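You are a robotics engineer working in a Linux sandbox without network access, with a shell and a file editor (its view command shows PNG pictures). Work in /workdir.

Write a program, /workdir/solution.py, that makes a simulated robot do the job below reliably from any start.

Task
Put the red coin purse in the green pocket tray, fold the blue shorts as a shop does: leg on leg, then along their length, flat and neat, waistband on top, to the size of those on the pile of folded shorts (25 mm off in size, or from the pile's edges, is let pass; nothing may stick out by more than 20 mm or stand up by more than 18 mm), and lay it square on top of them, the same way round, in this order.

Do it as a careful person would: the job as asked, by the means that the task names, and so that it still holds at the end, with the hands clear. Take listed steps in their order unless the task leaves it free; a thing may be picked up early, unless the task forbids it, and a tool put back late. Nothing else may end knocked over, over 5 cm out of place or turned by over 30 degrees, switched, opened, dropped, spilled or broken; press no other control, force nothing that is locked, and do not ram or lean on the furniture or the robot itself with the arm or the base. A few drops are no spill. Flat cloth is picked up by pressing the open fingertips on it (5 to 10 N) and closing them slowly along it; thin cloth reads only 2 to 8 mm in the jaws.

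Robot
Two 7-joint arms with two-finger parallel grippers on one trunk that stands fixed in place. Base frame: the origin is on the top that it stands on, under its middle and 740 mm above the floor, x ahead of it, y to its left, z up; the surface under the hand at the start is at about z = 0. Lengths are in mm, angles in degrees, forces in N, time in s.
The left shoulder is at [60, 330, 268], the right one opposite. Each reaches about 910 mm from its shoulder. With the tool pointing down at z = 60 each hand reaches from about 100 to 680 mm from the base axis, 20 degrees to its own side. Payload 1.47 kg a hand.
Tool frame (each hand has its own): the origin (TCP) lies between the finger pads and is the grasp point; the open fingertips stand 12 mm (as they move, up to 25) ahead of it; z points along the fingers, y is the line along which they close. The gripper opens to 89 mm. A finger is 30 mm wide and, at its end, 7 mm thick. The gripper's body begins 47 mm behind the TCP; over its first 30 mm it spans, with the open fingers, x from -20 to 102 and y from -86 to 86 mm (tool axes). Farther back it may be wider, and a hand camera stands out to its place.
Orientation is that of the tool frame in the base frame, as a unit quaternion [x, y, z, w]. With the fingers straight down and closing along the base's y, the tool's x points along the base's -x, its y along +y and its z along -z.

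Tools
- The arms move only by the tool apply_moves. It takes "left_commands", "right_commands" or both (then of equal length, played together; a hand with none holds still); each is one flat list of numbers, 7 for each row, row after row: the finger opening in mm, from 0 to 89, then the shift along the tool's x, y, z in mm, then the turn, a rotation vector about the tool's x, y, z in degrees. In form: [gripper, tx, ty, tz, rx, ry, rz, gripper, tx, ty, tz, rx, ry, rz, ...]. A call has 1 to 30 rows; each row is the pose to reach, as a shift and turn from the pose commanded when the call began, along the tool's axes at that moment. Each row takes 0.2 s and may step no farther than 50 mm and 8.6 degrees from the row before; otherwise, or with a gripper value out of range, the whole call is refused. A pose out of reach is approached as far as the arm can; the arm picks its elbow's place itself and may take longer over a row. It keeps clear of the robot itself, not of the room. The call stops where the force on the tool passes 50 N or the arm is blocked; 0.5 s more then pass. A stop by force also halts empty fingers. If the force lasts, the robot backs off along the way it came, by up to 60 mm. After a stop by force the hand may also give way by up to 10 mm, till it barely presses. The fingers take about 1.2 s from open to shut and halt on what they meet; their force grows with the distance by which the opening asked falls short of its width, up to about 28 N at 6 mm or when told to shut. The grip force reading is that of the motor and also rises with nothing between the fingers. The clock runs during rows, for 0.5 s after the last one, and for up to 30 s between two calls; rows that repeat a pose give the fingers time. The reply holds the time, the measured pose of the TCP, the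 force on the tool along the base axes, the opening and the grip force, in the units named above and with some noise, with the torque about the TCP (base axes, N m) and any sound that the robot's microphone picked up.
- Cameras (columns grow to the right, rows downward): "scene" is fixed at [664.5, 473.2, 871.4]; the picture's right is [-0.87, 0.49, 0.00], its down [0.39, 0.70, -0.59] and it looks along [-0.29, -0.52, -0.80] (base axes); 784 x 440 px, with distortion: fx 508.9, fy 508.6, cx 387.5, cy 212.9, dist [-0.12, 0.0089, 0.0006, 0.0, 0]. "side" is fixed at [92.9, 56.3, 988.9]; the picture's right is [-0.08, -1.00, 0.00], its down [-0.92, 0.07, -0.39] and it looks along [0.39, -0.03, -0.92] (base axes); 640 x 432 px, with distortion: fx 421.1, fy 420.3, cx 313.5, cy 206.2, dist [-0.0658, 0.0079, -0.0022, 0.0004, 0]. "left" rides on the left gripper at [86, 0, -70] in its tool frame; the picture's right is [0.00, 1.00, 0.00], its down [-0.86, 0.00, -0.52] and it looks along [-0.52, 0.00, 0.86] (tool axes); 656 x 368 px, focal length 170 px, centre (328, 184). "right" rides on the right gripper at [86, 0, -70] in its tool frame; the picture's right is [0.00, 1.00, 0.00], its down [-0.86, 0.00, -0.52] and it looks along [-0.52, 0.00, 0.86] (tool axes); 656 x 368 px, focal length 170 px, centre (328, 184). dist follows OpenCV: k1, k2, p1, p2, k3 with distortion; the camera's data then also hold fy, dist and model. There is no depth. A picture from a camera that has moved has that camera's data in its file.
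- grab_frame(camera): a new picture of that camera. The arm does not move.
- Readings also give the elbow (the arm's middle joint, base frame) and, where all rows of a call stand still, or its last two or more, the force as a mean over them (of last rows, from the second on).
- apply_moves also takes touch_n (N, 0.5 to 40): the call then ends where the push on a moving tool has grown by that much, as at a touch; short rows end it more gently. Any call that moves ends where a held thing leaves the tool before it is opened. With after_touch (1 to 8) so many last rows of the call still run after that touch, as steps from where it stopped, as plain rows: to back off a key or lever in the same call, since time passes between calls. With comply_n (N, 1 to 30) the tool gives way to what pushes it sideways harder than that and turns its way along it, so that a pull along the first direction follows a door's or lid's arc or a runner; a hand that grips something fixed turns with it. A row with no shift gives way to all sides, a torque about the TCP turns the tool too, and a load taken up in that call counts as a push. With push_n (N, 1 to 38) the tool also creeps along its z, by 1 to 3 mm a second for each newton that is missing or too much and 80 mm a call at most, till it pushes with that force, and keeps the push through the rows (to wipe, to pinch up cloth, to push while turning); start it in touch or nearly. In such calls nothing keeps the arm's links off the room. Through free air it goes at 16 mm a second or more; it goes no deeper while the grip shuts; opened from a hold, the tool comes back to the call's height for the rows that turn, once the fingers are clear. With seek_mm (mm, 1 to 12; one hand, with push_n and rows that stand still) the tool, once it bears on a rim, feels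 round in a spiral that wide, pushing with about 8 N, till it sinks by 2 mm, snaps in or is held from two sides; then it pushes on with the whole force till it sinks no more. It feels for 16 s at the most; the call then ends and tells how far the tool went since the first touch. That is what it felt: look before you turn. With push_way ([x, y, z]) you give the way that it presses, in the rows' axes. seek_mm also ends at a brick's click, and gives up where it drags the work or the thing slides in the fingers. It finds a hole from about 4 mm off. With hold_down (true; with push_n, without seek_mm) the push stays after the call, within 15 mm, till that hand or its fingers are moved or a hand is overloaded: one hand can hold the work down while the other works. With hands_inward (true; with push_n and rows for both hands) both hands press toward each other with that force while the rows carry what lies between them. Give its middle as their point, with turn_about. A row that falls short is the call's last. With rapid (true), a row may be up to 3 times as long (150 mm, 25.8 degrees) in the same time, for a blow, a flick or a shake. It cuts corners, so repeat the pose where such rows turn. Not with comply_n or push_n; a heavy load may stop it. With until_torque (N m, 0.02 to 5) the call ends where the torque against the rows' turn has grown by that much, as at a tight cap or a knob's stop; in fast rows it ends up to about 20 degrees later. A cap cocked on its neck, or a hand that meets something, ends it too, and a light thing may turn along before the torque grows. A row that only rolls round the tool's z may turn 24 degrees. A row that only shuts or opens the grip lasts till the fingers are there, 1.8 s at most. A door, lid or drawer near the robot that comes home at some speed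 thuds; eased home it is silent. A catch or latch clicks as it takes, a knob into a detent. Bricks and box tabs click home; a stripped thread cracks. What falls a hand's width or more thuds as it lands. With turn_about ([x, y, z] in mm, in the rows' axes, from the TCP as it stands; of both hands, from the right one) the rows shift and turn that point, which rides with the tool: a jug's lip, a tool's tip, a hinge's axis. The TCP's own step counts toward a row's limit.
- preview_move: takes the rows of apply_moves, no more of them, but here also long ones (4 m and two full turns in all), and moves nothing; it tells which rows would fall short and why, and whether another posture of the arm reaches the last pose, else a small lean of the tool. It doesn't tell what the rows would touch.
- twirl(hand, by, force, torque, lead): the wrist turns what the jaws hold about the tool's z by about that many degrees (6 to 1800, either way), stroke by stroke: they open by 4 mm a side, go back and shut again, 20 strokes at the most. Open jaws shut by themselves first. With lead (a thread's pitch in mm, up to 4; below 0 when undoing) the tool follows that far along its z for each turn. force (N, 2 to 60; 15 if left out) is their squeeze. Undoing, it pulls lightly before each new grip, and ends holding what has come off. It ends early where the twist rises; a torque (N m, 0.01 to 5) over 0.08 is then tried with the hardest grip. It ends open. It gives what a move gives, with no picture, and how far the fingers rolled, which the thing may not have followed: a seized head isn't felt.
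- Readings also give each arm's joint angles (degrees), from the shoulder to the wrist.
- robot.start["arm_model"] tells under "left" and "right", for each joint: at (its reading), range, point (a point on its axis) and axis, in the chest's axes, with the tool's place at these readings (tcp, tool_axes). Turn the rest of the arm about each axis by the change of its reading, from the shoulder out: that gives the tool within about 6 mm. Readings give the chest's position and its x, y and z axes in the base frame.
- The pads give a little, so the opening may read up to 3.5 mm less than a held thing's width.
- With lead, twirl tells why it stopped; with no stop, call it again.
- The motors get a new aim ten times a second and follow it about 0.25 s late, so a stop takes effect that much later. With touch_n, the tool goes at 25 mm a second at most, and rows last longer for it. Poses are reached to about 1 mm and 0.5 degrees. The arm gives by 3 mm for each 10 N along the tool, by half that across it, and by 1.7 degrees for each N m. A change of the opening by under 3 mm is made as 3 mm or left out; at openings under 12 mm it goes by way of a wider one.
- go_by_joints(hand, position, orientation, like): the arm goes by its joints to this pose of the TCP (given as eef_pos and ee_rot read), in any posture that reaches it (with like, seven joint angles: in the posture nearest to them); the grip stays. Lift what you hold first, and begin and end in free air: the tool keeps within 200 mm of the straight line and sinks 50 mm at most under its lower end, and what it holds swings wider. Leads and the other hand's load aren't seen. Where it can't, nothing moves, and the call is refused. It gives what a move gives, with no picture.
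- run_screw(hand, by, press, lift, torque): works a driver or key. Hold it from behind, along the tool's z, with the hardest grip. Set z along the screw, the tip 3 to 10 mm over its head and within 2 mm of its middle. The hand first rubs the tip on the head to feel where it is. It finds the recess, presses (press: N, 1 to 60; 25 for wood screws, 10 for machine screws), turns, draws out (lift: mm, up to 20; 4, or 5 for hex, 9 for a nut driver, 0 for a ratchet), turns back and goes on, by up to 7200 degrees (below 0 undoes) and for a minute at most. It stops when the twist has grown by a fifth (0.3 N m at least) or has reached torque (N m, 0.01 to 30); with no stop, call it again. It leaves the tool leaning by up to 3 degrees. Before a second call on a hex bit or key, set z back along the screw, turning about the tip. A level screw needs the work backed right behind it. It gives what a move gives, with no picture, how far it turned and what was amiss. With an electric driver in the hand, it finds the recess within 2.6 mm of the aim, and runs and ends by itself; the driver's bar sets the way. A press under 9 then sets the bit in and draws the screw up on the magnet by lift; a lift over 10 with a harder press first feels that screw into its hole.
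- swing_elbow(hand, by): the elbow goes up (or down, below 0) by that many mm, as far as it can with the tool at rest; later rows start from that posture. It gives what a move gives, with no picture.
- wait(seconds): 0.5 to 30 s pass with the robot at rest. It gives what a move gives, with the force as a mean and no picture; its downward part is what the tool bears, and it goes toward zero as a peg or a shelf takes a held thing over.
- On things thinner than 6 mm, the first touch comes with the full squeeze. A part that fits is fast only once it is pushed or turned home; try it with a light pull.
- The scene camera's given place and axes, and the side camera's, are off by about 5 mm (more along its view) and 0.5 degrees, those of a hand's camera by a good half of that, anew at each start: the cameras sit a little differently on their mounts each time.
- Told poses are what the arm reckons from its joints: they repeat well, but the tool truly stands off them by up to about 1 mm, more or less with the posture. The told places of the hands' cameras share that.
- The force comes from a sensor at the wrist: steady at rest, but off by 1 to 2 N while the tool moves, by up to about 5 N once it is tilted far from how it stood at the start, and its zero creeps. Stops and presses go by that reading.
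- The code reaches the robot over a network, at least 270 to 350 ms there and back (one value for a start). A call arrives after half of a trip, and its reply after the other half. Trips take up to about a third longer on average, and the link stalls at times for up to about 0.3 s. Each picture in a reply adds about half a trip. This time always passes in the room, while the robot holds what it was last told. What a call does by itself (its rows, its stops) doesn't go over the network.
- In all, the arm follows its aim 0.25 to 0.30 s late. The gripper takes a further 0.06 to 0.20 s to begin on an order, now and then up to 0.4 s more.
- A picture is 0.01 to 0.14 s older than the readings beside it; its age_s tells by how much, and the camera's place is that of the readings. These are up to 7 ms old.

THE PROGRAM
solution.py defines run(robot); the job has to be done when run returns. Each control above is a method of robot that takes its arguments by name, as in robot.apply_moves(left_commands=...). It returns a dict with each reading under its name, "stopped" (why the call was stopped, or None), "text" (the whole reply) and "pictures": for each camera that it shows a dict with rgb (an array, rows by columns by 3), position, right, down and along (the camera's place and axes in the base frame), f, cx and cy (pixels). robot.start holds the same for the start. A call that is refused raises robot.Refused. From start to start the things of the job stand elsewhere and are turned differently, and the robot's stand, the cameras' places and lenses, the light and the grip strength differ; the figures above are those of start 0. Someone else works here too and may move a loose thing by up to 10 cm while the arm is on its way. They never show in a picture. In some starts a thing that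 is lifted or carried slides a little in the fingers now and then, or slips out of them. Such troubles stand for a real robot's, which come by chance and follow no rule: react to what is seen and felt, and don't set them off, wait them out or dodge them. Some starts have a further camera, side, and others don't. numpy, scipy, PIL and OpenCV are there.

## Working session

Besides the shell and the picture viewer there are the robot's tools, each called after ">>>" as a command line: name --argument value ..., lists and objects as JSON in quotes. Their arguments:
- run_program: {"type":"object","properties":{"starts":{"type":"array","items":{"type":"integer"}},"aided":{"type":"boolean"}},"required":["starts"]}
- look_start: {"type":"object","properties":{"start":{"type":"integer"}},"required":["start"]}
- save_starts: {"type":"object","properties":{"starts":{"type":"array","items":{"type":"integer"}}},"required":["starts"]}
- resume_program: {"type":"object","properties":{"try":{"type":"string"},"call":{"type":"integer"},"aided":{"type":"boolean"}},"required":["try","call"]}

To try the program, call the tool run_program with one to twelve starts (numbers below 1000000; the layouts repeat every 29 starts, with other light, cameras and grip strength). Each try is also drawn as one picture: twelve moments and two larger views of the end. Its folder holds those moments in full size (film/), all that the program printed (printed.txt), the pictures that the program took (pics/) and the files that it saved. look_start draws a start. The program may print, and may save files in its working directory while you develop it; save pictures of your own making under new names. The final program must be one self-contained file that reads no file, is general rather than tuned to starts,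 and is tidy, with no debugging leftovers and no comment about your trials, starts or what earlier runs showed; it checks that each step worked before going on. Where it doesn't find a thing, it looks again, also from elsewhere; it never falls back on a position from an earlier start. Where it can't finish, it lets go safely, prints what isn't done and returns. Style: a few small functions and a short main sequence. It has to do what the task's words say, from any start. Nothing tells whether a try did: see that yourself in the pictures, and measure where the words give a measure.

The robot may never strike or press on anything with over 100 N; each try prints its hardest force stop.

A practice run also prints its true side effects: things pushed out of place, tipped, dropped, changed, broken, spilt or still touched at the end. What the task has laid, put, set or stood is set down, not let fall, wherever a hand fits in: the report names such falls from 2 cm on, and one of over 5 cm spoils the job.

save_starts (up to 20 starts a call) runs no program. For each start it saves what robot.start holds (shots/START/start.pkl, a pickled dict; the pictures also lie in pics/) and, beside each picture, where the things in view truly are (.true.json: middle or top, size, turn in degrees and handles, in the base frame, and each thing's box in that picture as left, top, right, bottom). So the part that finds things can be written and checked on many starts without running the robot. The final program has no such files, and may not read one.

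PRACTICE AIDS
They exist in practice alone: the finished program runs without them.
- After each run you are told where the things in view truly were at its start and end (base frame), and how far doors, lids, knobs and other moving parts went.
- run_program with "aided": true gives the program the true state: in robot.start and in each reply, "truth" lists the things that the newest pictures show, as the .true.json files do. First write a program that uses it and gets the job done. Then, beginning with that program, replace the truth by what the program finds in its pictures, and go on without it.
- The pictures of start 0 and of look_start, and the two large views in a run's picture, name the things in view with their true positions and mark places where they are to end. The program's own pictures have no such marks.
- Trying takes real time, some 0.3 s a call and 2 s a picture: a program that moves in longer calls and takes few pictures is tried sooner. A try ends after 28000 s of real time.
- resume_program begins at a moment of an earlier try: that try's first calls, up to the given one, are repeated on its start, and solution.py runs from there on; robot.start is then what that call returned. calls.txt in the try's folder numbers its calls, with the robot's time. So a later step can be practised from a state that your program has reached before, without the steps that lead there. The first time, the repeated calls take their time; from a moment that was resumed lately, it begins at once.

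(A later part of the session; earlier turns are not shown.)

View /workdir/dev/a.png

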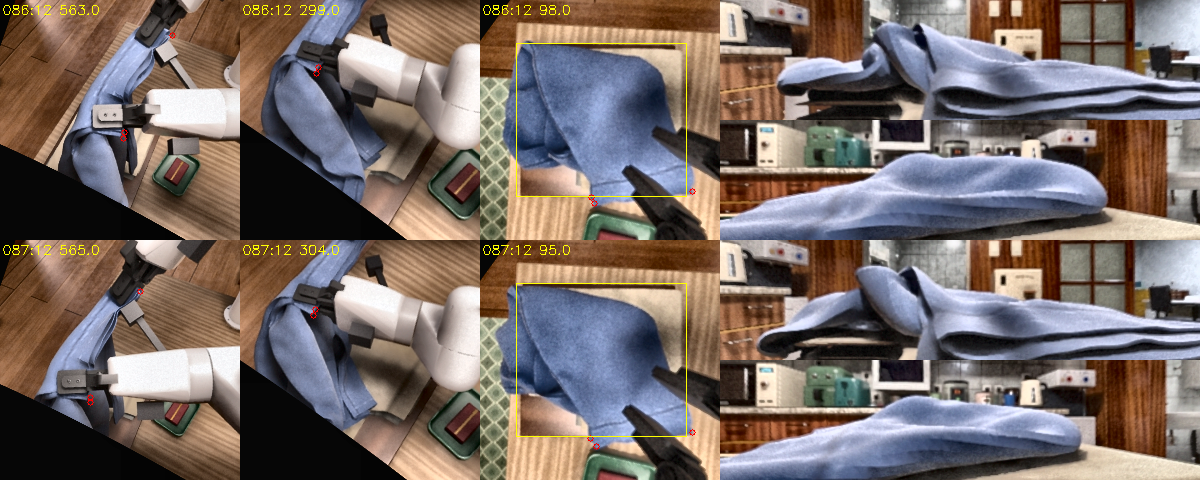

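```bash
cd /workdir/src; wc -l *.py; cat a_base.py
```

```text
  347 a_base.py
  150 b_find.py
  103 c_corner.py
   92 d_hang.py
   57 dbg.py
   69 e_band.py
    7 ed.py
   58 f_fold.py
   25 x1.py
   10 x2.py
   16 x3.py
   22 x4.py
   16 x5.py
   21 x6.py
    2 x7.py
   15 x8.py
   28 xh.py
 1038 total
"""Puts the purse in the tray, folds the shorts as a shop does and lays them on the pile.

Lengths are in mm, angles in degrees and places in the base frame.
"""
from collections import namedtuple
from itertools import product

import cv2
import numpy as np
from scipy import ndimage
from scipy.spatial.transform import Rotation

HANDS = ("left", "right")
OTHER = {"left": "right", "right": "left"}
SIDE = {"left": 1, "right": -1}
UP = np.array([0.0, 0.0, 1.0])
OPEN, SHUT = 89, 0
TIP = 24                                  # shut fingertips, ahead of the TCP
CAMERA = np.array([86.0, 0.0, -70.0])     # hand camera in the tool frame
CAMERA_LEAN = 31                          # angle between its view and the fingers

Pose = namedtuple("Pose", "at rot grip", defaults=(None, None, None))   # None: as before
Blob = namedtuple("Blob", "at size yaw outline whole")                  # yaw of the long side


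class Trouble(Exception):
    """A step did not work."""


# ---------------------------------------------------------------- geometry

def vec(*xyz):
    return np.array(xyz, float)


def norm(v):
    return np.linalg.norm(v, axis=-1)


def flat(v):
    return v * [1, 1, 0]


def toward(yaw):
    return vec(np.cos(np.radians(yaw)), np.sin(np.radians(yaw)), 0)


def heading(v):
    return float(np.degrees(np.arctan2(v[1], v[0])))


def wrap(angle, period=360):
    return (angle + period / 2) % period - period / 2


def spin(axis, angle):
    return Rotation.from_rotvec(np.asarray(axis, float) * angle, degrees=True)


def tool(yaw, tilt=0, roll=0):
    """Fingers leaning from straight down toward yaw; unrolled, the camera is ahead of them."""
    return spin(UP, yaw) * spin([0, 1, 0], -tilt) * spin([1, 0, 0], 180) * spin(UP, roll)


# ---------------------------------------------------------------- motion

class Arm:
    """Kinematics of one arm, for choosing poses and postures that it can reach."""

    def __init__(self, start, hand):
        model = {key: np.array(value) for key, value in start["arm_model"][hand].items()}
        self.zero, self.axes, self.tool_axes = model["at"], model["axis"], model["tool_axes"].T
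        self.low, self.high = model["range"].T
        self.points = model["point"] + start["chest position"]
        self.tcp = model["tcp"] + start["chest position"]
        self.shoulder, self.side = self.points[0], SIDE[hand]

    def forward(self, angles):
        rot, shift = np.tile(np.eye(3), (len(angles), 1, 1)), np.zeros((len(angles), 3))
        joints, axes = [], []
        for point, axis, turn in zip(self.points, self.axes, (angles - self.zero).T):
            joints.append(rot @ point + shift)
            axes.append(rot @ axis)
            rot = rot @ Rotation.from_rotvec(np.outer(turn, axis), degrees=True).as_matrix()
            shift = joints[-1] - rot @ point
        return rot @ self.tcp + shift, rot @ self.tool_axes, np.stack(joints, 1), np.stack(axes, 1)

    def solve(self, angles, at, rot):
        """Joint angles near the given ones for each pose, and how badly each one fits."""
        ease = vec(1, 1, 0.5, 1, 1, 1, 2)
        for _ in range(35):
            tcp, now, joints, axes = self.forward(angles)
            twist = Rotation.from_matrix(rot @ now.transpose(0, 2, 1)).as_rotvec()
            error = np.hstack([(at - tcp) / 300, twist])
            jac = np.dstack([np.cross(axes, tcp[:, None] - joints) / 300, axes]) * ease[:, None]
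            pull = np.linalg.solve(jac.transpose(0, 2, 1) @ jac + 3e-3 * np.eye(6), error[..., None])
            step = ease * (jac @ pull)[..., 0]
            step /= np.maximum(1, 2.5 * np.abs(step).max(1, keepdims=True))
            angles = np.clip(angles + np.degrees(step), self.low, self.high)
        return angles, 5000 * np.maximum(norm(error) - 0.005, 0) + self.strain(angles, at, rot, joints)

    def strain(self, angles, at, rot, joints):
        """A cost that grows near joint limits, the table, the arms' feet and the trunk."""
        elbow, wrist = joints[:, 3], joints[:, 5]
        parts = np.stack([elbow, (elbow + wrist) / 2, wrist, joints[:, 6],
                          at + rot @ vec(0, 0, -130), at + rot @ vec(50, 0, -90)], 1)
        cost = 2 * np.maximum(80 - parts[..., 2], 0).max(1)
        for foot, top, room in ((self.shoulder, 280, 150), (self.shoulder * [1, -1, 1], 600, 180),
                                (vec(0, 0, 0), 1000, 140)):
            gap = np.hypot(norm(flat(parts - foot)), np.maximum(parts[..., 2] - top, 0))
            cost += np.maximum(room - gap, 0).max(1)
        slack = np.minimum(angles - self.low, self.high - angles)
        cost += np.maximum(vec(15, 35, 15, 8, 25, 15, 20) - slack, 0).sum(1)
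        cost += np.clip(25 - angles[:, 5], 0, 40)     # a straight or back-bent wrist
        return cost + 0.05 * np.abs(angles[:, 2] + 15 * self.side) + 0.02 * np.abs(angles[:, 4])

    def rate(self, ways):
        """For lists of poses, all equally long: the cost of each and its best first posture."""
        seeds = []
        for way in ways:
            bearing = self.axes[0, 2] * heading(way[0].at - way[0].rot.apply([0, 0, 250]) - self.shoulder)
            seeds += [[bearing - 0.6 * upper, -30, upper, 120, fore, 60, 0]
                      for upper in (-45, 0, 45) for fore in (-90, 0, 90)]
        angles, worst, first = np.array(seeds), 0, None
        for poses in zip(*ways):
            angles, cost = self.solve(angles, np.repeat([p.at for p in poses], 9, 0),
                                      np.repeat([p.rot.as_matrix() for p in poses], 9, 0))
            worst, first = np.maximum(worst, cost), angles if first is None else first
        best = worst.reshape(-1, 9).argmin(1) + 9 * np.arange(len(ways))
        return worst[best], first[best]


def between(a, b, share):
    turn = Rotation.from_rotvec((a.rot.inv() * b.rot).as_rotvec() * share)
    return Pose(a.at + share * (b.at - a.at), a.rot * turn, a.grip + share * (b.grip - a.grip))


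def smoothed(path, rows):
    """The path as a running mean, which keeps hanging cloth from swinging."""
    padded = path[:1] * (rows - 1) + path + path[-1:] * (rows - 1)
    spans = [padded[i:i + rows] for i in range(len(path) + rows - 1)]
    return [Pose(np.mean([p.at for p in span], 0), Rotation.concatenate([p.rot for p in span]).mean(),
                 span[-1].grip) for span in spans]


class Rig:
    """The robot, moved by poses in the base frame."""

    def __init__(self, robot):
        self.robot, self.state = robot, robot.start
        self.arms = {hand: Arm(robot.start, hand) for hand in HANDS}
        self.grips = dict.fromkeys(HANDS, OPEN)

    def pose(self, hand):
        return Pose(vec(*self.state[hand + "_eef_pos"]), Rotation.from_quat(self.state[hand + "_ee_rot"]),
                    self.grips[hand])

    def fingertips(self, hand):
        return self.pose(hand).at + self.pose(hand).rot.apply(TIP * UP)

    def opening(self, hand):
        return self.state[hand + "_opening"]

    def distance(self, hand, place):
        return norm(flat(place - self.arms[hand].shoulder))

    def bearing(self, hand, place):
        return heading(place - self.arms[hand].shoulder)

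    def picture(self, camera):
        picture = self.robot.grab_frame(camera=camera)["pictures"][camera]
        return View(picture, self.opening(camera) if camera in HANDS else None)

    def wait(self, seconds):
        self.state = self.robot.wait(seconds=seconds)

    def raise_elbows(self):
        for hand in HANDS:
            try:
                self.state = self.robot.swing_elbow(hand=hand, by=200)
            except self.robot.Refused:
                continue

    def rows(self, hand, poses):
        here = self.pose(hand)
        rows = [[np.clip(here.grip if p.grip is None else p.grip, SHUT, OPEN), *here.rot.inv().apply(p.at - here.at),
                 *(here.rot.inv() * p.rot).as_rotvec(degrees=True)] for p in poses]
        return {hand + "_commands": np.round(rows, 3).ravel().tolist()}

    def reaches(self, hand, poses):
        return f"{hand} hand would fall short" not in self.robot.preview_move(**self.rows(hand, poses))

    def paths(self, stages, step):
        """Rows for each hand, such that the hands reach each stage together."""
        paths = {hand: [self.pose(hand)] for hand in stages[0]}
        for stage in stages:
            legs = [(path, path[-1], Pose(*(old if new is None else new for old, new in zip(path[-1], stage[hand]))))
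                    for hand, path in paths.items()]
            rows = 1 + int(max(max(norm(b.at - a.at) / step, np.degrees((a.rot.inv() * b.rot).magnitude()) / 8)
                               for _, a, b in legs))
            for path, a, b in legs:
                path += [between(a, b, (row + 1) / rows) for row in range(rows)]
        return paths

    def move_both(self, stages, step=45, calm=1, **feel):
        """Goes through stages, each with a pose for each hand; tells whether a touch ended the move."""
        paths = {hand: smoothed(path, calm)[1:] for hand, path in self.paths(stages, step).items()}
        while any(paths.values()):
            commands, aims = {}, {}
            for hand, path in paths.items():
                part, paths[hand] = path[:30], path[30:]
                commands.update(self.rows(hand, part))
                aims[hand], self.grips[hand] = part[-1].at, part[-1].grip
            self.state = self.robot.apply_moves(**commands, **feel)
            stop = self.state["stopped"]
            if stop and "touch_n" in feel and "force" in stop:
                return True
            if stop or ("push_n" not in feel and max(norm(self.pose(h).at - aims[h]) for h in aims) > 20):
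                raise Trouble(stop or "a hand could not reach its place")
        return False

    def move(self, hand, *poses, **how):
        return self.move_both([{hand: pose} for pose in poses], **how)

    def travel(self, hand, ways, costs=0, detour=True):
        """Goes by the joints to the start of the easiest of these ways, and returns that way."""
        strain, postures = self.arms[hand].rate(ways)
        for i in [i for i in np.argsort(strain + costs) if strain[i] < 70][:9]:
            first, *rest = ways[i]
            try:
                self.state = self.robot.go_by_joints(hand=hand, position=first.at.tolist(),
                                                     orientation=first.rot.as_quat().tolist(),
                                                     like=postures[i].tolist())
            except self.robot.Refused:
                continue
            if norm(self.pose(hand).at - first.at) < 10 and (not rest or self.reaches(hand, rest)):
                return ways[i]
        if not detour:
            raise Trouble(f"the {hand} arm found no way")
        self.park(hand)
        return self.travel(hand, ways, costs, False)

    def around(self, hand, bearing, distance, height):
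        return flat(self.arms[hand].shoulder) + distance * toward(bearing) + height * UP

    def park(self, hand, yaw=10):
        at = self.around(hand, yaw * SIDE[hand], 330, 430)
        if norm(self.pose(hand).at - at) > 20:
            self.travel(hand, [[Pose(at, tool(yaw * SIDE[hand], tilt))] for tilt in (35, 20)], [0, 20], False)

    def look(self, hand, place, height):
        """A picture from the hand's camera, taken as squarely above the place as it can be."""
        ways, costs, bearing = [], [], self.bearing(hand, place)
        for turn in (0, -45, 45, -90, 90):
            for back in (-80, 0, 80, 180):
                rot = tool(bearing + turn, CAMERA_LEAN - 8 + np.degrees(np.arctan2(back, height)))
                ways.append([Pose(place - back * toward(bearing + turn) + height * UP - rot.apply(CAMERA), rot)])
                costs.append(abs(turn) / 15 + abs(back) / 8)
        self.travel(hand, ways, costs)
        return self.picture(hand)


# ---------------------------------------------------------------- seeing

class View:
    """A picture with its camera's data. Colours are logarithms of red and blue over green."""

    def __init__(self, picture, opening=None):
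        self.rgb, self.at = picture["rgb"], vec(*picture["position"])
        self.axes = np.array([picture[name] for name in ("right", "down", "along")], float)
        self.focal = vec(picture["f"], picture.get("fy", picture["f"]))
        self.centre = vec(picture["cx"], picture["cy"])
        self.bend = (0, 0) if picture.get("dist") is None else picture["dist"][:2]
        red, self.light, blue = cv2.split(np.log(cv2.GaussianBlur(self.rgb.astype(np.float32), (0, 0), 0.8) + 6))
        self.red, self.blue = red - self.light, blue - self.light
        self.sight = np.ones_like(red)
        if opening is not None:
            self.hide_gripper(opening / 2)

    def hide_gripper(self, gap):
        tip, rot = TIP - 11 * (2 * gap / OPEN) ** 2, spin([0, 1, 0], CAMERA_LEAN)
        finger = [(x, y, z) for x in (-17, 17) for y, z in ((gap - 1, tip), (gap + 9, tip), (gap + 18, -22),
                                                            (gap + 26, -45), (gap - 3, -45))]
        for side in (-1, 1):
            up, right, along = rot.apply(np.multiply(finger, [1, side, 1]) - CAMERA).T
            shadow = self.centre + self.focal * np.column_stack([right, -up]) / along[:, None]
            cv2.fillConvexPoly(self.sight, cv2.convexHull(shadow.astype(np.int32)), 0)
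        self.sight[int(0.88 * len(self.sight)):] = 0

    def pixels(self, points):
        seen = (points - self.at) @ self.axes.T
        xy = seen[..., :2] / np.maximum(seen[..., 2:], 1e-3)
        square = np.minimum((xy ** 2).sum(-1, keepdims=True), 1.6)
        return self.centre + self.focal * xy * (1 + square * (self.bend[0] + square * self.bend[1]))

    def sample(self, layer, points, outside=-1):
        where = np.clip(self.pixels(points), -9, 9999).astype(np.float32)
        return cv2.remap(layer, where, None, cv2.INTER_LINEAR, borderValue=outside)

    def match(self, colour):
        """Above zero where the picture shows this colour."""
        if colour == "red":
            return np.minimum(self.red + self.blue - 0.28, self.red - 0.35)
        if colour == "green":
            return np.minimum(-0.25 - self.red - self.blue, -self.red)
        if colour == "beige":
            return np.minimum(0.13 - np.abs(self.red - self.blue - 0.34), self.light - 4.3)
        return np.minimum(self.blue - 0.06, 0.1 - self.red)

    def like(self, place):
        """Above zero where the picture shows the colour that it has at this place."""
        red, blue = (layer - np.median(self.sample(layer, grid(place, 80, 4))) for layer in (self.red, self.blue))
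        return 0.05 - cv2.GaussianBlur(np.hypot(red, 0.7 * blue), (0, 0), 0.8)

    def shows(self, match, points):
        return (self.sample(match, points) > 0) & (self.sample(self.sight, points) > 0.5)

    def covers(self, points, margin=4):
        inner = ndimage.minimum_filter(self.sight, 2 * margin + 1, mode="constant")
        return self.sample(inner, np.reshape(points, (1, -1, 3))).min() > 0.5


def grid(middle, reach, cell, first=(1, 0, 0), second=(0, 1, 0)):
    """Points of a square patch of a plane, rows along the first axis."""
    steps = np.arange(-reach, reach + cell / 2, cell)
    return middle + steps[:, None, None] * vec(*first) + steps[None, :, None] * vec(*second)


def outlines(mask, points, bridge=3):
    """Outlines of the patches in a mask over a grid, as points in space, largest first."""
    mask = cv2.morphologyEx(mask.astype(np.uint8), cv2.MORPH_CLOSE,
                            cv2.getStructuringElement(cv2.MORPH_ELLIPSE, (bridge, bridge)))
    found = cv2.findContours(mask, cv2.RETR_EXTERNAL, cv2.CHAIN_APPROX_NONE)[0]
    return [points[c[:, 0, 1], c[:, 0, 0]] for c in sorted(found, key=cv2.contourArea, reverse=True) if len(c) > 12]


def blobs(view, match, points):
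    """Patches of one colour on a level grid, each with its smallest rectangle."""
    cell, found = norm(points[0, 1] - points[0, 0]), []
    for outline in outlines(view.shows(match, points), points, 2 * int(6 / cell) + 1):
        (x, y), size, yaw = cv2.minAreaRect(outline[:, :2].astype(np.float32))
        if min(size) > 20:
            found.append(Blob(vec(x, y, outline[0, 2]), vec(max(size), min(size)), yaw + 90 * (size[0] < size[1]),
                              outline, view.covers(outline)))
    return found
```

```bash
cd /workdir/src; cat b_find.py c_corner.py
```

```text
Thing = namedtuple("Thing", "name colour height least most")   # bounds of length and width
PURSE = Thing("purse", "red", 17, (60, 32), (125, 85))
TRAY = Thing("tray", "green", 19, (110, 80), (200, 160))
HEAP = Thing("shorts", "blue", 30, (150, 100), (800, 700))
PILE = Thing("pile", "beige", 38, (240, 200), (420, 380))


def sightings(view, thing, match, points):
    return [b for b in blobs(view, match, points) if (b.size > thing.least).all() and (b.size < thing.most).all()]


def locate(views, thing):
    """The rough place on which most views agree, or None."""
    table, best, place = grid(vec(350, 0, thing.height), 900, 4), 0.5, None
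    for view in views:
        for blob in sightings(view, thing, view.match(thing.colour), table):
            patch = grid(blob.at, blob.size[1] / 4, 4)
            votes = sum(((v.sample(v.sight, patch) > 0.5) * ((v.sample(v.match(thing.colour), patch) > 0) - 0.3)).mean()
                        for v in views) + 0.2 * blob.whole
            if votes > best and blob.at[0] > -50:
                best, place = votes, blob.at
    return place


def search(rig, thing):
    """Looks over the table from the parked hands, turning them further each time."""
    for yaw in (10, 45, -15):
        for hand in HANDS:
            rig.park(hand, yaw)
        place = locate([rig.picture(camera) for camera in rig.robot.start["pictures"]], thing)
        if place is not None:
            return place
    raise Trouble(f"the {thing.name} could not be found")


def measure(view, thing, near):
    """The thing as this view shows it near the given place, or None."""
    near = flat(near) + thing.height * UP
    match = view.like(near) if thing is PILE else view.match(thing.colour)
    return min(sightings(view, thing, match, grid(near, 300, 1)), key=lambda blob: norm(blob.at - near), default=None)


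def inspect(rig, hand, thing, near, height):
    """Measures the thing from right above it; returns the measure and the view."""
    for _ in range(4):
        view = rig.look(hand, near, height)
        blob = measure(view, thing, near)
        if blob and blob.whole and norm(flat(blob.at - near)) < 0.25 * height:
            return blob, view
        near, height = blob.at if blob else search(rig, thing), height + 30
    raise Trouble(f"the {thing.name} could not be measured")


def edge(points):
    """Middle, direction and waviness of the line through these points."""
    middle = points.mean(0)
    _, spread, axes = np.linalg.svd(points - middle, full_matrices=False)
    return middle, axes[0] * np.sign(axes[0] @ (points[-1] - points[0])), spread[1] / np.sqrt(len(points))


class Pile:
    """The pile's own frame: from its middle, x points away from the waistband, y to the left and z up from its top."""

    def __init__(self, blob):
        def hollow(yaw):      # the waist is narrower than the legs, which leaves one corner empty
            off = spin(UP, -yaw).apply(blob.outline - blob.at)
            return norm(off - [off[:, 0].min(), off[:, 1].max(), 0]).min()

        self.at, self.yaw = blob.at, max(wrap(blob.yaw + np.arange(0, 360, 90)), key=hollow)
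        x, y, _ = self.local(blob.outline).T
        far, right = (x > x.max() - 20) & (np.abs(y) < 100), (y < y.min() + 20) & (np.abs(x) < 110)
        self.yaw += np.degrees(np.polyfit(x[right], y[right], 1)[0] - np.polyfit(y[far], x[far], 1)[0]) / 2
        off = self.local(blob.outline)
        self.at, self.size = self.place(*(off.max(0) + off.min(0)) / 2), np.ptp(off, axis=0)

    def place(self, x, y, z):
        return self.at + spin(UP, self.yaw).apply([x, y, z])

    def local(self, points):
        return spin(UP, -self.yaw).apply(points - self.at)


# ---------------------------------------------------------------- purse

def grip_ways(rig, hand, purse, tray):
    """Ways over purse and tray that close across the purse and lay it along the tray."""
    ways, costs = [], []
    for yaw in (purse.yaw, purse.yaw + 180):
        for end in tray.yaw + np.arange(0, 360, 90):
            if abs(wrap(end - yaw)) < 100:
                ways.append([Pose(flat(purse.at) + 130 * UP, tool(yaw)), Pose(flat(purse.at) + 26 * UP, tool(yaw)),
                             Pose(flat(tray.at) + 130 * UP, tool(end)), Pose(flat(tray.at) + 26 * UP, tool(end))])
                costs.append(abs(wrap(end - yaw)) / 30 + abs(wrap(end - tray.yaw, 180)) / 15)
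    return ways, costs


def pick_purse(rig, hand, purse, tray):
    """Takes the purse, following it if it has moved; returns the way on to the tray."""
    for _ in range(4):
        way = rig.travel(hand, *grip_ways(rig, hand, purse, tray))
        seen = measure(rig.picture(hand), PURSE, purse.at)
        if seen and seen.whole and norm(seen.at - purse.at) < 10 and abs(wrap(seen.yaw - purse.yaw, 180)) < 10:
            rig.move(hand, Pose(way[1].at + 25 * UP, grip=80))
            if not rig.move(hand, way[1], step=5, touch_n=6):
                rig.move(hand, Pose(grip=SHUT))
                if 0.7 * purse.size[1] < rig.opening(hand) < 1.2 * purse.size[1]:
                    return way
            rig.move(hand, Pose(grip=OPEN), way[0])
        purse = inspect(rig, hand, PURSE, seen.at if seen else purse.at, 260)[0]
    raise Trouble("the purse could not be taken")


def lies_in(purse, tray):
    off = spin(UP, -tray.yaw).apply(purse.outline - tray.at)
    return (np.abs(off[:, :2]) < tray.size / 2).all()


def stow_purse(rig, purse_at, tray_at):
    """Puts the purse in the tray and looks that it lies there; returns the tray."""
    hand = min(HANDS, key=lambda h: sum(abs(rig.distance(h, at) - 430) ** 3 for at in (purse_at, tray_at)))
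    rig.park(OTHER[hand])
    for _ in range(5):
        tray, view = inspect(rig, hand, TRAY, tray_at, 280)
        purse = measure(view, PURSE, tray.at)
        if purse and lies_in(purse, tray):
            return tray
        try:
            purse = inspect(rig, hand, PURSE, purse.at if purse else purse_at, 260)[0]
            way = pick_purse(rig, hand, purse, tray)
            rig.move(hand, way[0], Pose(way[2].at + 50 * UP, way[2].rot), step=35)
            seen = measure(rig.picture(hand), TRAY, tray.at)
            tray = seen if seen and norm(seen.at - tray.at) > 25 else tray
            rig.move(hand, Pose(flat(tray.at) + 130 * UP), Pose(flat(tray.at) + 50 * UP))
            rig.move(hand, Pose(flat(tray.at) + 20 * UP), step=4, touch_n=3)
            rig.move(hand, Pose(grip=rig.opening(hand) + 16))
        except Trouble as trouble:
            print("Trying the purse again:", trouble)
            set_down(rig, hand)
        rig.move(hand, Pose(flat(rig.pose(hand).at) + 110 * UP), Pose(flat(rig.pose(hand).at) + 170 * UP, grip=OPEN))
        tray_at = tray.at
    raise Trouble("the purse is not in the tray")


def set_down(rig, hand):
    """Lowers what the hand still holds till it touches, and lets go."""
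    if rig.grips[hand] == SHUT and rig.opening(hand) > 1.5:
        rig.move(hand, Pose(flat(rig.pose(hand).at) + 26 * UP), step=5, touch_n=4)
    rig.move(hand, Pose(grip=min(OPEN, rig.opening(hand) + 20)))


# ---------------------------------------------------------------- finding the waist

Corner = namedtuple("Corner", "at before after flaw")   # its two edges as unit vectors


def meeting(lines):
    """The point nearest to lines given as point and direction, and its distance from each."""
    across = [np.eye(3) - np.outer(way, way) / (way @ way) for _, way in lines]
    at = np.linalg.lstsq(sum(across), sum(m @ p for m, (p, _) in zip(across, lines)), rcond=None)[0]
    return at, np.array([norm(m @ (at - p)) for m, (p, _) in zip(across, lines)])


def corners(outline, arm):
    """Corners that jut from an outline; flaw is least for sharp square ones with straight edges."""
    outline = ndimage.gaussian_filter1d(outline, 1.5, axis=0, mode="wrap")
    run = np.cumsum(norm(outline - np.roll(outline, 1, 0)))
    line = np.stack([np.interp(np.arange(run[-1]), run, c, period=run[-1]) for c in outline.T], 1)
    inside = np.cross(line - line[0], np.roll(line, -1, 0) - line[0]).sum(0)
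    into, out = line - np.roll(line, arm // 2, 0), np.roll(line, -(arm // 2), 0) - line
    bend = np.degrees(np.arctan2(np.cross(into, out) @ inside / (norm(inside) + 1e-9), (into * out).sum(1)))
    found = []
    for i in np.flatnonzero((bend > 35) & (bend == ndimage.maximum_filter1d(bend, arm, mode="wrap"))):
        a, b = (edge(line[(i + way * np.arange(4, arm)) % len(line)]) for way in (-1, 1))
        blunt = norm(meeting([a[:2], b[:2]])[0] - line[i])
        angle = np.degrees(np.arccos(np.clip(a[1] @ b[1], -1, 1)))
        found.append(Corner(line[i], a[1], b[1], blunt + 2 * (a[2] + b[2]) + abs(angle - 92) / 8))
    return sorted(found, key=lambda corner: corner.flaw)


def cloth_outline(view, points):
    """The outline of the shorts on a grid, in a list that is empty if they don't show."""
    return outlines(view.shows(view.match("blue"), points), points)[:1]


def lying_corners(view, near):
    return [corner for outline in cloth_outline(view, grid(flat(near) + 10 * UP, 400, 1))
            for corner in corners(outline, 28) if view.covers(corner.at, 7)]


def free_run(view, corner, along, across):
    """How far the edge 'along' of a lying corner runs before other cloth crosses it."""
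    beside = corner + np.arange(120)[:, None, None] * along - np.arange(6, 14)[:, None] * across
    return np.append((view.sample(view.match("blue"), beside) > 0).mean(1) > 0.5, True).argmax()


def pinch_pose(place, rot, gap):
    """The pose in which the lowest part of the fingertips meets this place."""
    return Pose(place - rot.apply([-15 * np.clip(5 * rot.apply([1, 0, 0])[2], -1, 1), 0, TIP]), rot, gap)


def pinch(rig, hand):
    """Presses the open fingertips on the cloth just below them and closes them along it."""
    rig.move(hand, Pose(rig.pose(hand).at - 30 * UP), step=5, touch_n=4)
    rig.move(hand, Pose(), Pose(grip=rig.grips[hand] / 2), Pose(grip=SHUT), push_n=7)


def holds(rig, hand, layers=1):
    return rig.grips[hand] == SHUT and rig.opening(hand) > 1.15 * layers


def stroke_ways(corner, seam, band):
    """Ways on which one fingertip strokes inward over a corner, so that its side seam rolls out to the edge."""
    inward = np.cross(seam, UP) * np.sign(np.cross(seam, UP) @ band)
    ways, costs = [], []
    for turn, tilt in product((0, 22, -22, 40, -40), (44, 30, 15, 0, -15, -28, -42)):
        rot = tool(heading(seam) + turn, tilt, 180 * (tilt < 0))
        finger = rot.apply([0, 0.5, 0]) * np.sign(rot.apply([0, 1, 0]) @ inward)
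        ways.append([pinch_pose(flat(corner) + 11 * seam + reach * inward - gap * finger + height * UP, rot, gap)
                     for reach, height, gap in ((20, 110, 16), (-14, 14, 16), (10, 13, 40), (46, 10, 44))])
        costs.append(abs(turn) / 2 + (44 - tilt) / 3)
    return ways, costs


def pick_corner(rig, hand, corner, seam, band):
    """Pinches up a waist corner by its side seam, if it still lies there."""
    rig.move(hand, Pose(grip=16))
    above, *stroke = rig.travel(hand, *stroke_ways(corner, seam, band))
    rig.move(hand, Pose(grip=80))
    if not any(norm(c.at - corner) < 15 for c in lying_corners(rig.picture(hand), corner)):
        return False
    rig.move(hand, above, Pose(), Pose(), Pose(stroke[0].at + 35 * UP), Pose())
    rig.move(hand, stroke[0], Pose(), *stroke[1:], step=5)
    pinch(rig, hand)
    rig.move(hand, Pose(stroke[-1].at + 110 * UP), calm=3)
    return holds(rig, hand)


def lift_shorts(rig, heap_at):
    """Takes the shorts from their heap by a waist corner; returns the hand and which way round it holds them."""
    hand = min(HANDS, key=lambda h: rig.distance(h, heap_at) + 100 * SIDE[h])
    rig.park(OTHER[hand])
    for _ in range(3):
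        heap, view = inspect(rig, hand, HEAP, heap_at, 380)
        heap_at, rough = heap.at, lying_corners(view, heap.at)[0]
        view = rig.look(hand, rough.at, 270)
        corner = min(lying_corners(view, rough.at), key=lambda c: c.flaw + norm(c.at - rough.at) / 20)
        band, seam = min((corner.before, corner.after), (corner.after, corner.before),
                         key=lambda edges: free_run(view, corner.at, *edges))
        if norm(corner.at - rough.at) < 25 and pick_corner(rig, hand, corner.at, seam, band):
            return hand, np.sign(rig.pose(hand).rot.apply([1, 0, 0]) @ seam)
    raise Trouble("no corner of the shorts could be taken")
```

```bash
cd /workdir/src; cat d_hang.py e_band.py f_fold.py
```

```text
# ---------------------------------------------------------------- hanging cloth

WAIST = 374                # from fingertips at one end of the waistband to its other end
DROP = 360                 # how far down that end hangs


def hang_pose(hand, sense, turn=0):
    """Holds the shorts up in front, turned so far from where the waistband juts toward the other arm."""
    side = SIDE[hand]
    yaw = np.clip(turn / 2, -38, 38)
    return Pose(vec(480, 85 * side, 725), tool(yaw - 28 * side, 55, yaw - turn - 90 * side * sense))


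def hang(rig, hand, sense):
    """Lifts the shorts clear of the table, then turns them and brings them to the front."""
    here, side = rig.pose(hand), SIDE[hand]
    bearing, distance = rig.bearing(hand, here.at), max(330, rig.distance(hand, here.at))
    roll = np.clip(wrap(bearing - heading(here.rot.apply([0, 1, 0])) - 90), -150, 150)
    rig.move(hand, Pose(rig.around(hand, bearing, min(distance, 560), 450)), calm=4)
    tops = [[Pose(rig.around(hand, bearing, min(distance, 460) + out, height), tool(bearing, 55, roll))]
            for out, height in ((0, 725), (-30, 700), (20, 660), (-30, 600))]
    top = rig.travel(hand, tops, [0, 5, 10, 15], False)[0].at
    steps = np.linspace([*top[:2], 725, bearing, roll], [*hang_pose(hand, sense).at, -28 * side, -90 * side * sense], 6)
    rig.move(hand, *[Pose(step[:3], tool(step[3], 55, step[4])) for step in steps], calm=16)


def band_evidence(view, top, tips):
    """For each place, how well the line from the top down to it follows the waistband's light edges."""
    def along(layer, points, blur):
        return cv2.GaussianBlur(np.mean([view.sample(layer, p, 0) for p in points], 0), (0, 0), blur)

    blue = cv2.GaussianBlur(view.match("blue"), (0, 0), 1.2) > 0
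    ridge = view.light - np.maximum(np.roll(view.light, 3, 1), np.roll(view.light, -3, 1))
    ridge, air = np.clip(ridge - 0.05, 0, 0.25) * blue * view.sight, ~blue * view.sight * (view.light > 3.4)
    line = np.linspace(top + 0.72 * (tips - top), top + 0.97 * (tips - top), 12)
    beyond = [top + 1.05 * (tips - top), line[-3] + 22 * flat(tips - top) / (norm(flat(tips - top))[..., None] + 1)]
    return np.sqrt(0.002 + along(ridge, line, 4)) - 0.15 * along(air, line, 2) + 0.04 * along(air, beyond, 3)


def side_view(hand, place, aside):
    """A pose from which the hand's camera sees the place at this angle off straight ahead."""
    rot = tool(-SIDE[hand] * (20 + 0.6 * aside), 88)
    return Pose(place - 275 * toward(-SIDE[hand] * aside) + 100 * UP - rot.apply(CAMERA), rot, OPEN)


def find_tip(rig, hand):
    """The likeliest place of the hanging waistband's free end, seen from several sides, and its evidence."""
    top, asides, evidence = rig.fingertips(OTHER[hand]), range(138, 60, -18), 0
    off = grid(vec(0, 0, 0), 150, 2)
    tips = top + off - np.sqrt(WAIST ** 2 - norm(off) ** 2)[..., None] * UP
    for aside in asides if -SIDE[hand] * heading(top - rig.pose(hand).at) > 100 else reversed(asides):
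        rig.move(hand, side_view(hand, top - DROP * UP, aside))
        evidence += band_evidence(rig.picture(hand), top, tips) / len(asides)
    facing = np.degrees(np.arctan2(SIDE[hand] * off[..., 1], -off[..., 0]))
    evidence *= (np.abs(norm(off) - 98) < 48) & (np.abs(facing - 73) < 53)
    return tips.reshape(-1, 3)[evidence.argmax()], evidence.max()


def present_tip(rig, hand, sense, turn):
    """Turns the hanging shorts till this hand can meet the waistband's free end head on."""
    holder, side = OTHER[hand], SIDE[hand]
    for trial, guess in enumerate((55, 110, -50, 0, 55, 20, 0)):
        rig.wait(5)
        tip, evidence = find_tip(rig, hand)
        yaw = heading(rig.fingertips(holder) - tip)
        log("EST",turn,yaw,float(evidence*1000),spin(UP,-yaw).apply(cloth()[2]-tip))
        if evidence > 0.135 - 0.008 * trial:
            if 35 < -side * yaw < 88 + 12 * trial:
                return tip, yaw, turn
            guess = turn + 1.3 * wrap(-65 * side - yaw)
        goal = side * sense * np.clip(side * sense * guess, -62, 235)
        rig.move(holder, *[hang_pose(holder, sense, t) for t in np.linspace(turn, goal, 4)], calm=16)
        turn = goal
    raise Trouble("the waistband's free end was not seen")


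def take_free_corner(rig, hand, sense):
    """Takes the other end of the waistband of the shorts that hang by one corner, and no other cloth with it."""
    turn = 0
    for depth in (6, -4, 12):
        tip, yaw, turn = present_tip(rig, hand, sense, turn)
        before = Pose(tip - 80 * toward(yaw) + 16 * UP, tool(yaw, 65), 76)
        rig.move(hand, Pose(tip - 140 * toward((yaw + heading(tip - rig.pose(hand).at)) / 2)), before)
        rig.move(hand, Pose(before.at + (80 + depth) * toward(yaw)), step=30)
        rig.move(hand, Pose(grip=SHUT)); pic(rig,'shut',hand); rel(rig,'GRIP',hand,2)
        if holds(rig, hand) and rig.opening(hand) < 5.5:
            return
        rig.move(hand, Pose(grip=76))
        rig.move(hand, before)
    raise Trouble("the second corner of the waistband could not be taken")


# ---------------------------------------------------------------- leg on leg

SPOT = vec(238, 4, 0)      # bare table between the arms
INSET = 40                 # from the waistband's edge to the right hand's pinch
SPAN = 168                 # along the waistband, from its middle to a hand at its end


def lay_band(rig, yaw, rolls):
    """Lays the shorts down, hems first, so that the stretched waistband comes to lie on the free spot."""
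    def spread(ahead, height, lean, half=SPAN):
        return {hand: Pose(SPOT + spin(UP, yaw).apply([ahead, half * side, height]),
                           tool(yaw + (lean - 110) * side, lean, rolls[hand])) for hand, side in SIDE.items()}

    rig.move_both([spread(240, 580, 45, 155), spread(310, 540, 50, 160)], step=35, calm=6); pic(rig,'spread','scene')
    rig.move_both([spread(250, 330, 30), spread(40, 60, 0), spread(0, 34, 0)], step=30, calm=3)
    rig.move_both([dict.fromkeys(HANDS, Pose(grip=40)), spread(3, 40, 0, 186), spread(8, 130, 0, 186)])


def band_middle(view, yaw):
    """Where the centre seam meets the edge of the lying waistband, and the heading of the legs."""
    for outline in cloth_outline(view, grid(SPOT + 6 * UP, 330, 1)):
        off = spin(UP, -yaw).apply(outline - SPOT)
        near = outline[(off[:, 0] < 60) & (np.abs(off[:, 1]) < 100)]
        if len(near) > 150:
            middle, along, _ = edge(near)
            along *= np.sign(along[1])
            inward = np.cross(along, UP)
            rim = outline[(outline - middle) @ inward < 40]
            middle = flat(rim[np.abs(rim @ along - ((rim @ along).max() + (rim @ along).min()) / 2).argmin()])
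            light = view.sample(view.light, grid(middle + 85 * inward + 8 * UP, 35, 1, inward, along))[10:60]
            groove = np.clip(np.minimum(light[:, :-10], light[:, 10:]) - light[:, 5:-5], 0, 0.12)
            seam = ndimage.gaussian_filter1d(groove.mean(0), 3)
            log('SEAM',float(seam.max()*100),seam.argmax()-30,np.ptp(rim @ along))
            if np.ptp(rim @ along) > 2 * SPAN:
                return middle + (seam.argmax() - 30) * along, heading(inward)
    raise Trouble("the waistband does not lie straight")


def take_middle(rig, yaw):
    """Pinches the middle of the lying waistband, which folds leg on leg when it is lifted."""
    rig.move_both([{"right": Pose(SPOT + vec(-10, 25, 180), tool(yaw - 5, 8), 60),
                    "left": Pose(vec(400, 250, 260), tool(-40, 30), OPEN)}])
    middle, yaw = band_middle(rig.picture("right"), yaw)
    log('BAND',middle,yaw,spin(UP,-yaw).apply(cloth()[2:]-middle))
    pose = pinch_pose(middle + INSET * toward(yaw) + 14 * UP, tool(yaw), 86)
    rig.move("right", pose._replace(at=pose.at + 40 * UP), pose)
    pinch(rig, "right")
    if not holds(rig, "right", 3):
        raise Trouble("the middle of the waistband could not be taken")
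    return yaw


def join_ends(rig, yaw):
    """Lifts the waistband by its middle and runs the left hand down both its halves to their ends."""
    def fork(ahead, below, aside=0, grip=None):
        return Pose(top + spin(UP, yaw).apply([ahead, aside, -below]), tool(yaw, 76), grip)

    start = flat(rig.pose("right").at)
    top = start + 275 * toward(yaw) + 330 * UP
    rig.move("right", Pose(start + 40 * toward(yaw) + 150 * UP), Pose(top, tool(yaw)), calm=4)
    rig.travel("left", [[fork(-40, below, aside), fork(-140, 120), fork(-32, 170)]
                        for below, aside in ((60, 230), (20, 260))])
    rig.move("left", fork(-140, 110, 100), fork(-140, 120)); pic(rig,'tent','left'); log('TENT',spin(UP,-yaw).apply(cloth()[2:]-top),rig.opening('right'))
    rig.move("left", fork(-31, 120), fork(-31, 120, grip=18), Pose())
    rig.move("left", fork(-33, SPAN), Pose(grip=SHUT), step=10)
    if not (holds(rig, "left", 3) and holds(rig, "right", 3)):
        raise Trouble("the ends of the waistband could not be joined")


# ---------------------------------------------------------------- onto the pile

REACH = 890
HOLD = 154                 # between the hands, along the folded waistband


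def hold_band(rig, middle, end, pitch, lean=62):
    """Both hands with the folded waistband between two places, its legs pitched ahead from straight down."""
    yaw = heading(end - middle) - 90
    frame = spin(UP, yaw) * spin([1, 0, 0], np.degrees(np.arcsin((end - middle)[2] / norm(end - middle))))
    splay = np.clip(rig.bearing("left", end) + 12 - yaw, 5, 45)     # keeps the left wrist from locking straight
    left = frame * spin([0, 1, 0], -pitch) * tool(90, splay, 180)
    right = frame * tool(80, lean, 180 - min(90, pitch * 72 / lean))
    return {"right": Pose(middle + right.apply([INSET, 0, 0]), right), "left": Pose(end + left.apply([0, 0, 12]), left)}


def upright(pile, bend, skew, pitch, lift=0):
    """The waistband when the legs lie in place up to a line across the pile and the rest hangs above that line."""
    hinge, arc = vec(bend, 0, 0), np.radians(pitch)
    curve = vec(42 * np.sin(arc) + 25 * (1 - np.cos(arc)), 0, 42 * (1 - np.cos(arc)) + 25 * (arc - np.sin(arc)))
    unfolded = vec(1.5 * pile.size[0] + 30, 15 - pile.size[1] / 2, 0) + [[0, 0, 0], [0, HOLD, 0]]
    return *(spin(toward(90 - skew), -90).apply(unfolded - hinge) + hinge - curve + lift * UP), pitch


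def fold_stages(rig, pile):
    """Poses that lay the legs away from the robot and bring the waistband back over them."""
    def level(x, z, *angles):
        return vec(x, 15 - pile.size[1] / 2, z), vec(x + 14, 15 + HOLD - pile.size[1] / 2, z), *angles

    far = pile.size[0] / 2
    stages = [upright(pile, *how) for how in LAYS]
    stages += [level(15, 175, 80), level(-70, 95, 66, 52), level(8 - far, 46, 52, 42), level(6 - far, 34, 52, 42)]
    shoulder, turn = pile.local(rig.arms["left"].shoulder), stages[3][1]
    limit = shoulder[0] + np.sqrt((REACH - 12) ** 2 - (turn - shoulder)[1] ** 2)
    short = vec(max(turn[0] - limit - 25, 0), 0, 0)
    turn[0] = min(turn[0], limit + short[0])
    log('SHORT',short[0],turn[0])
    return [hold_band(rig, pile.place(*middle - short), pile.place(*end - short), *angles)
            for middle, end, *angles in stages]


def release(rig):
    """Opens the fingers a little and swings them out from the cloth."""
    def drawn(pose, out, up):
        yaw = heading(pose.rot.apply(UP))
        return Pose(pose.at - out * toward(yaw) + up * UP, spin(toward(yaw + 90), out / 2.3) * pose.rot, 22)

    rig.move_both([{hand: drawn(rig.pose(hand), out, up) for hand in HANDS}
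                   for out, up in ((0, 0), (0, 0), (45, 4), (50, 130))], step=25)


def lift_stages(rig, pile):
    """From where the ends were joined to where the shorts hang free."""
    yaw, middle = heading(rig.pose("right").rot.apply([1, 0, 0])), vec(450, -40, 0)
    return [hold_band(rig, middle + z * UP, middle + z * UP + spin(toward(a), -droop).apply(HOLD * toward(a + 90)), 105)
            for z, a, droop in ((500, yaw, 45), (600, (yaw + pile.yaw) / 2, 20))]
```

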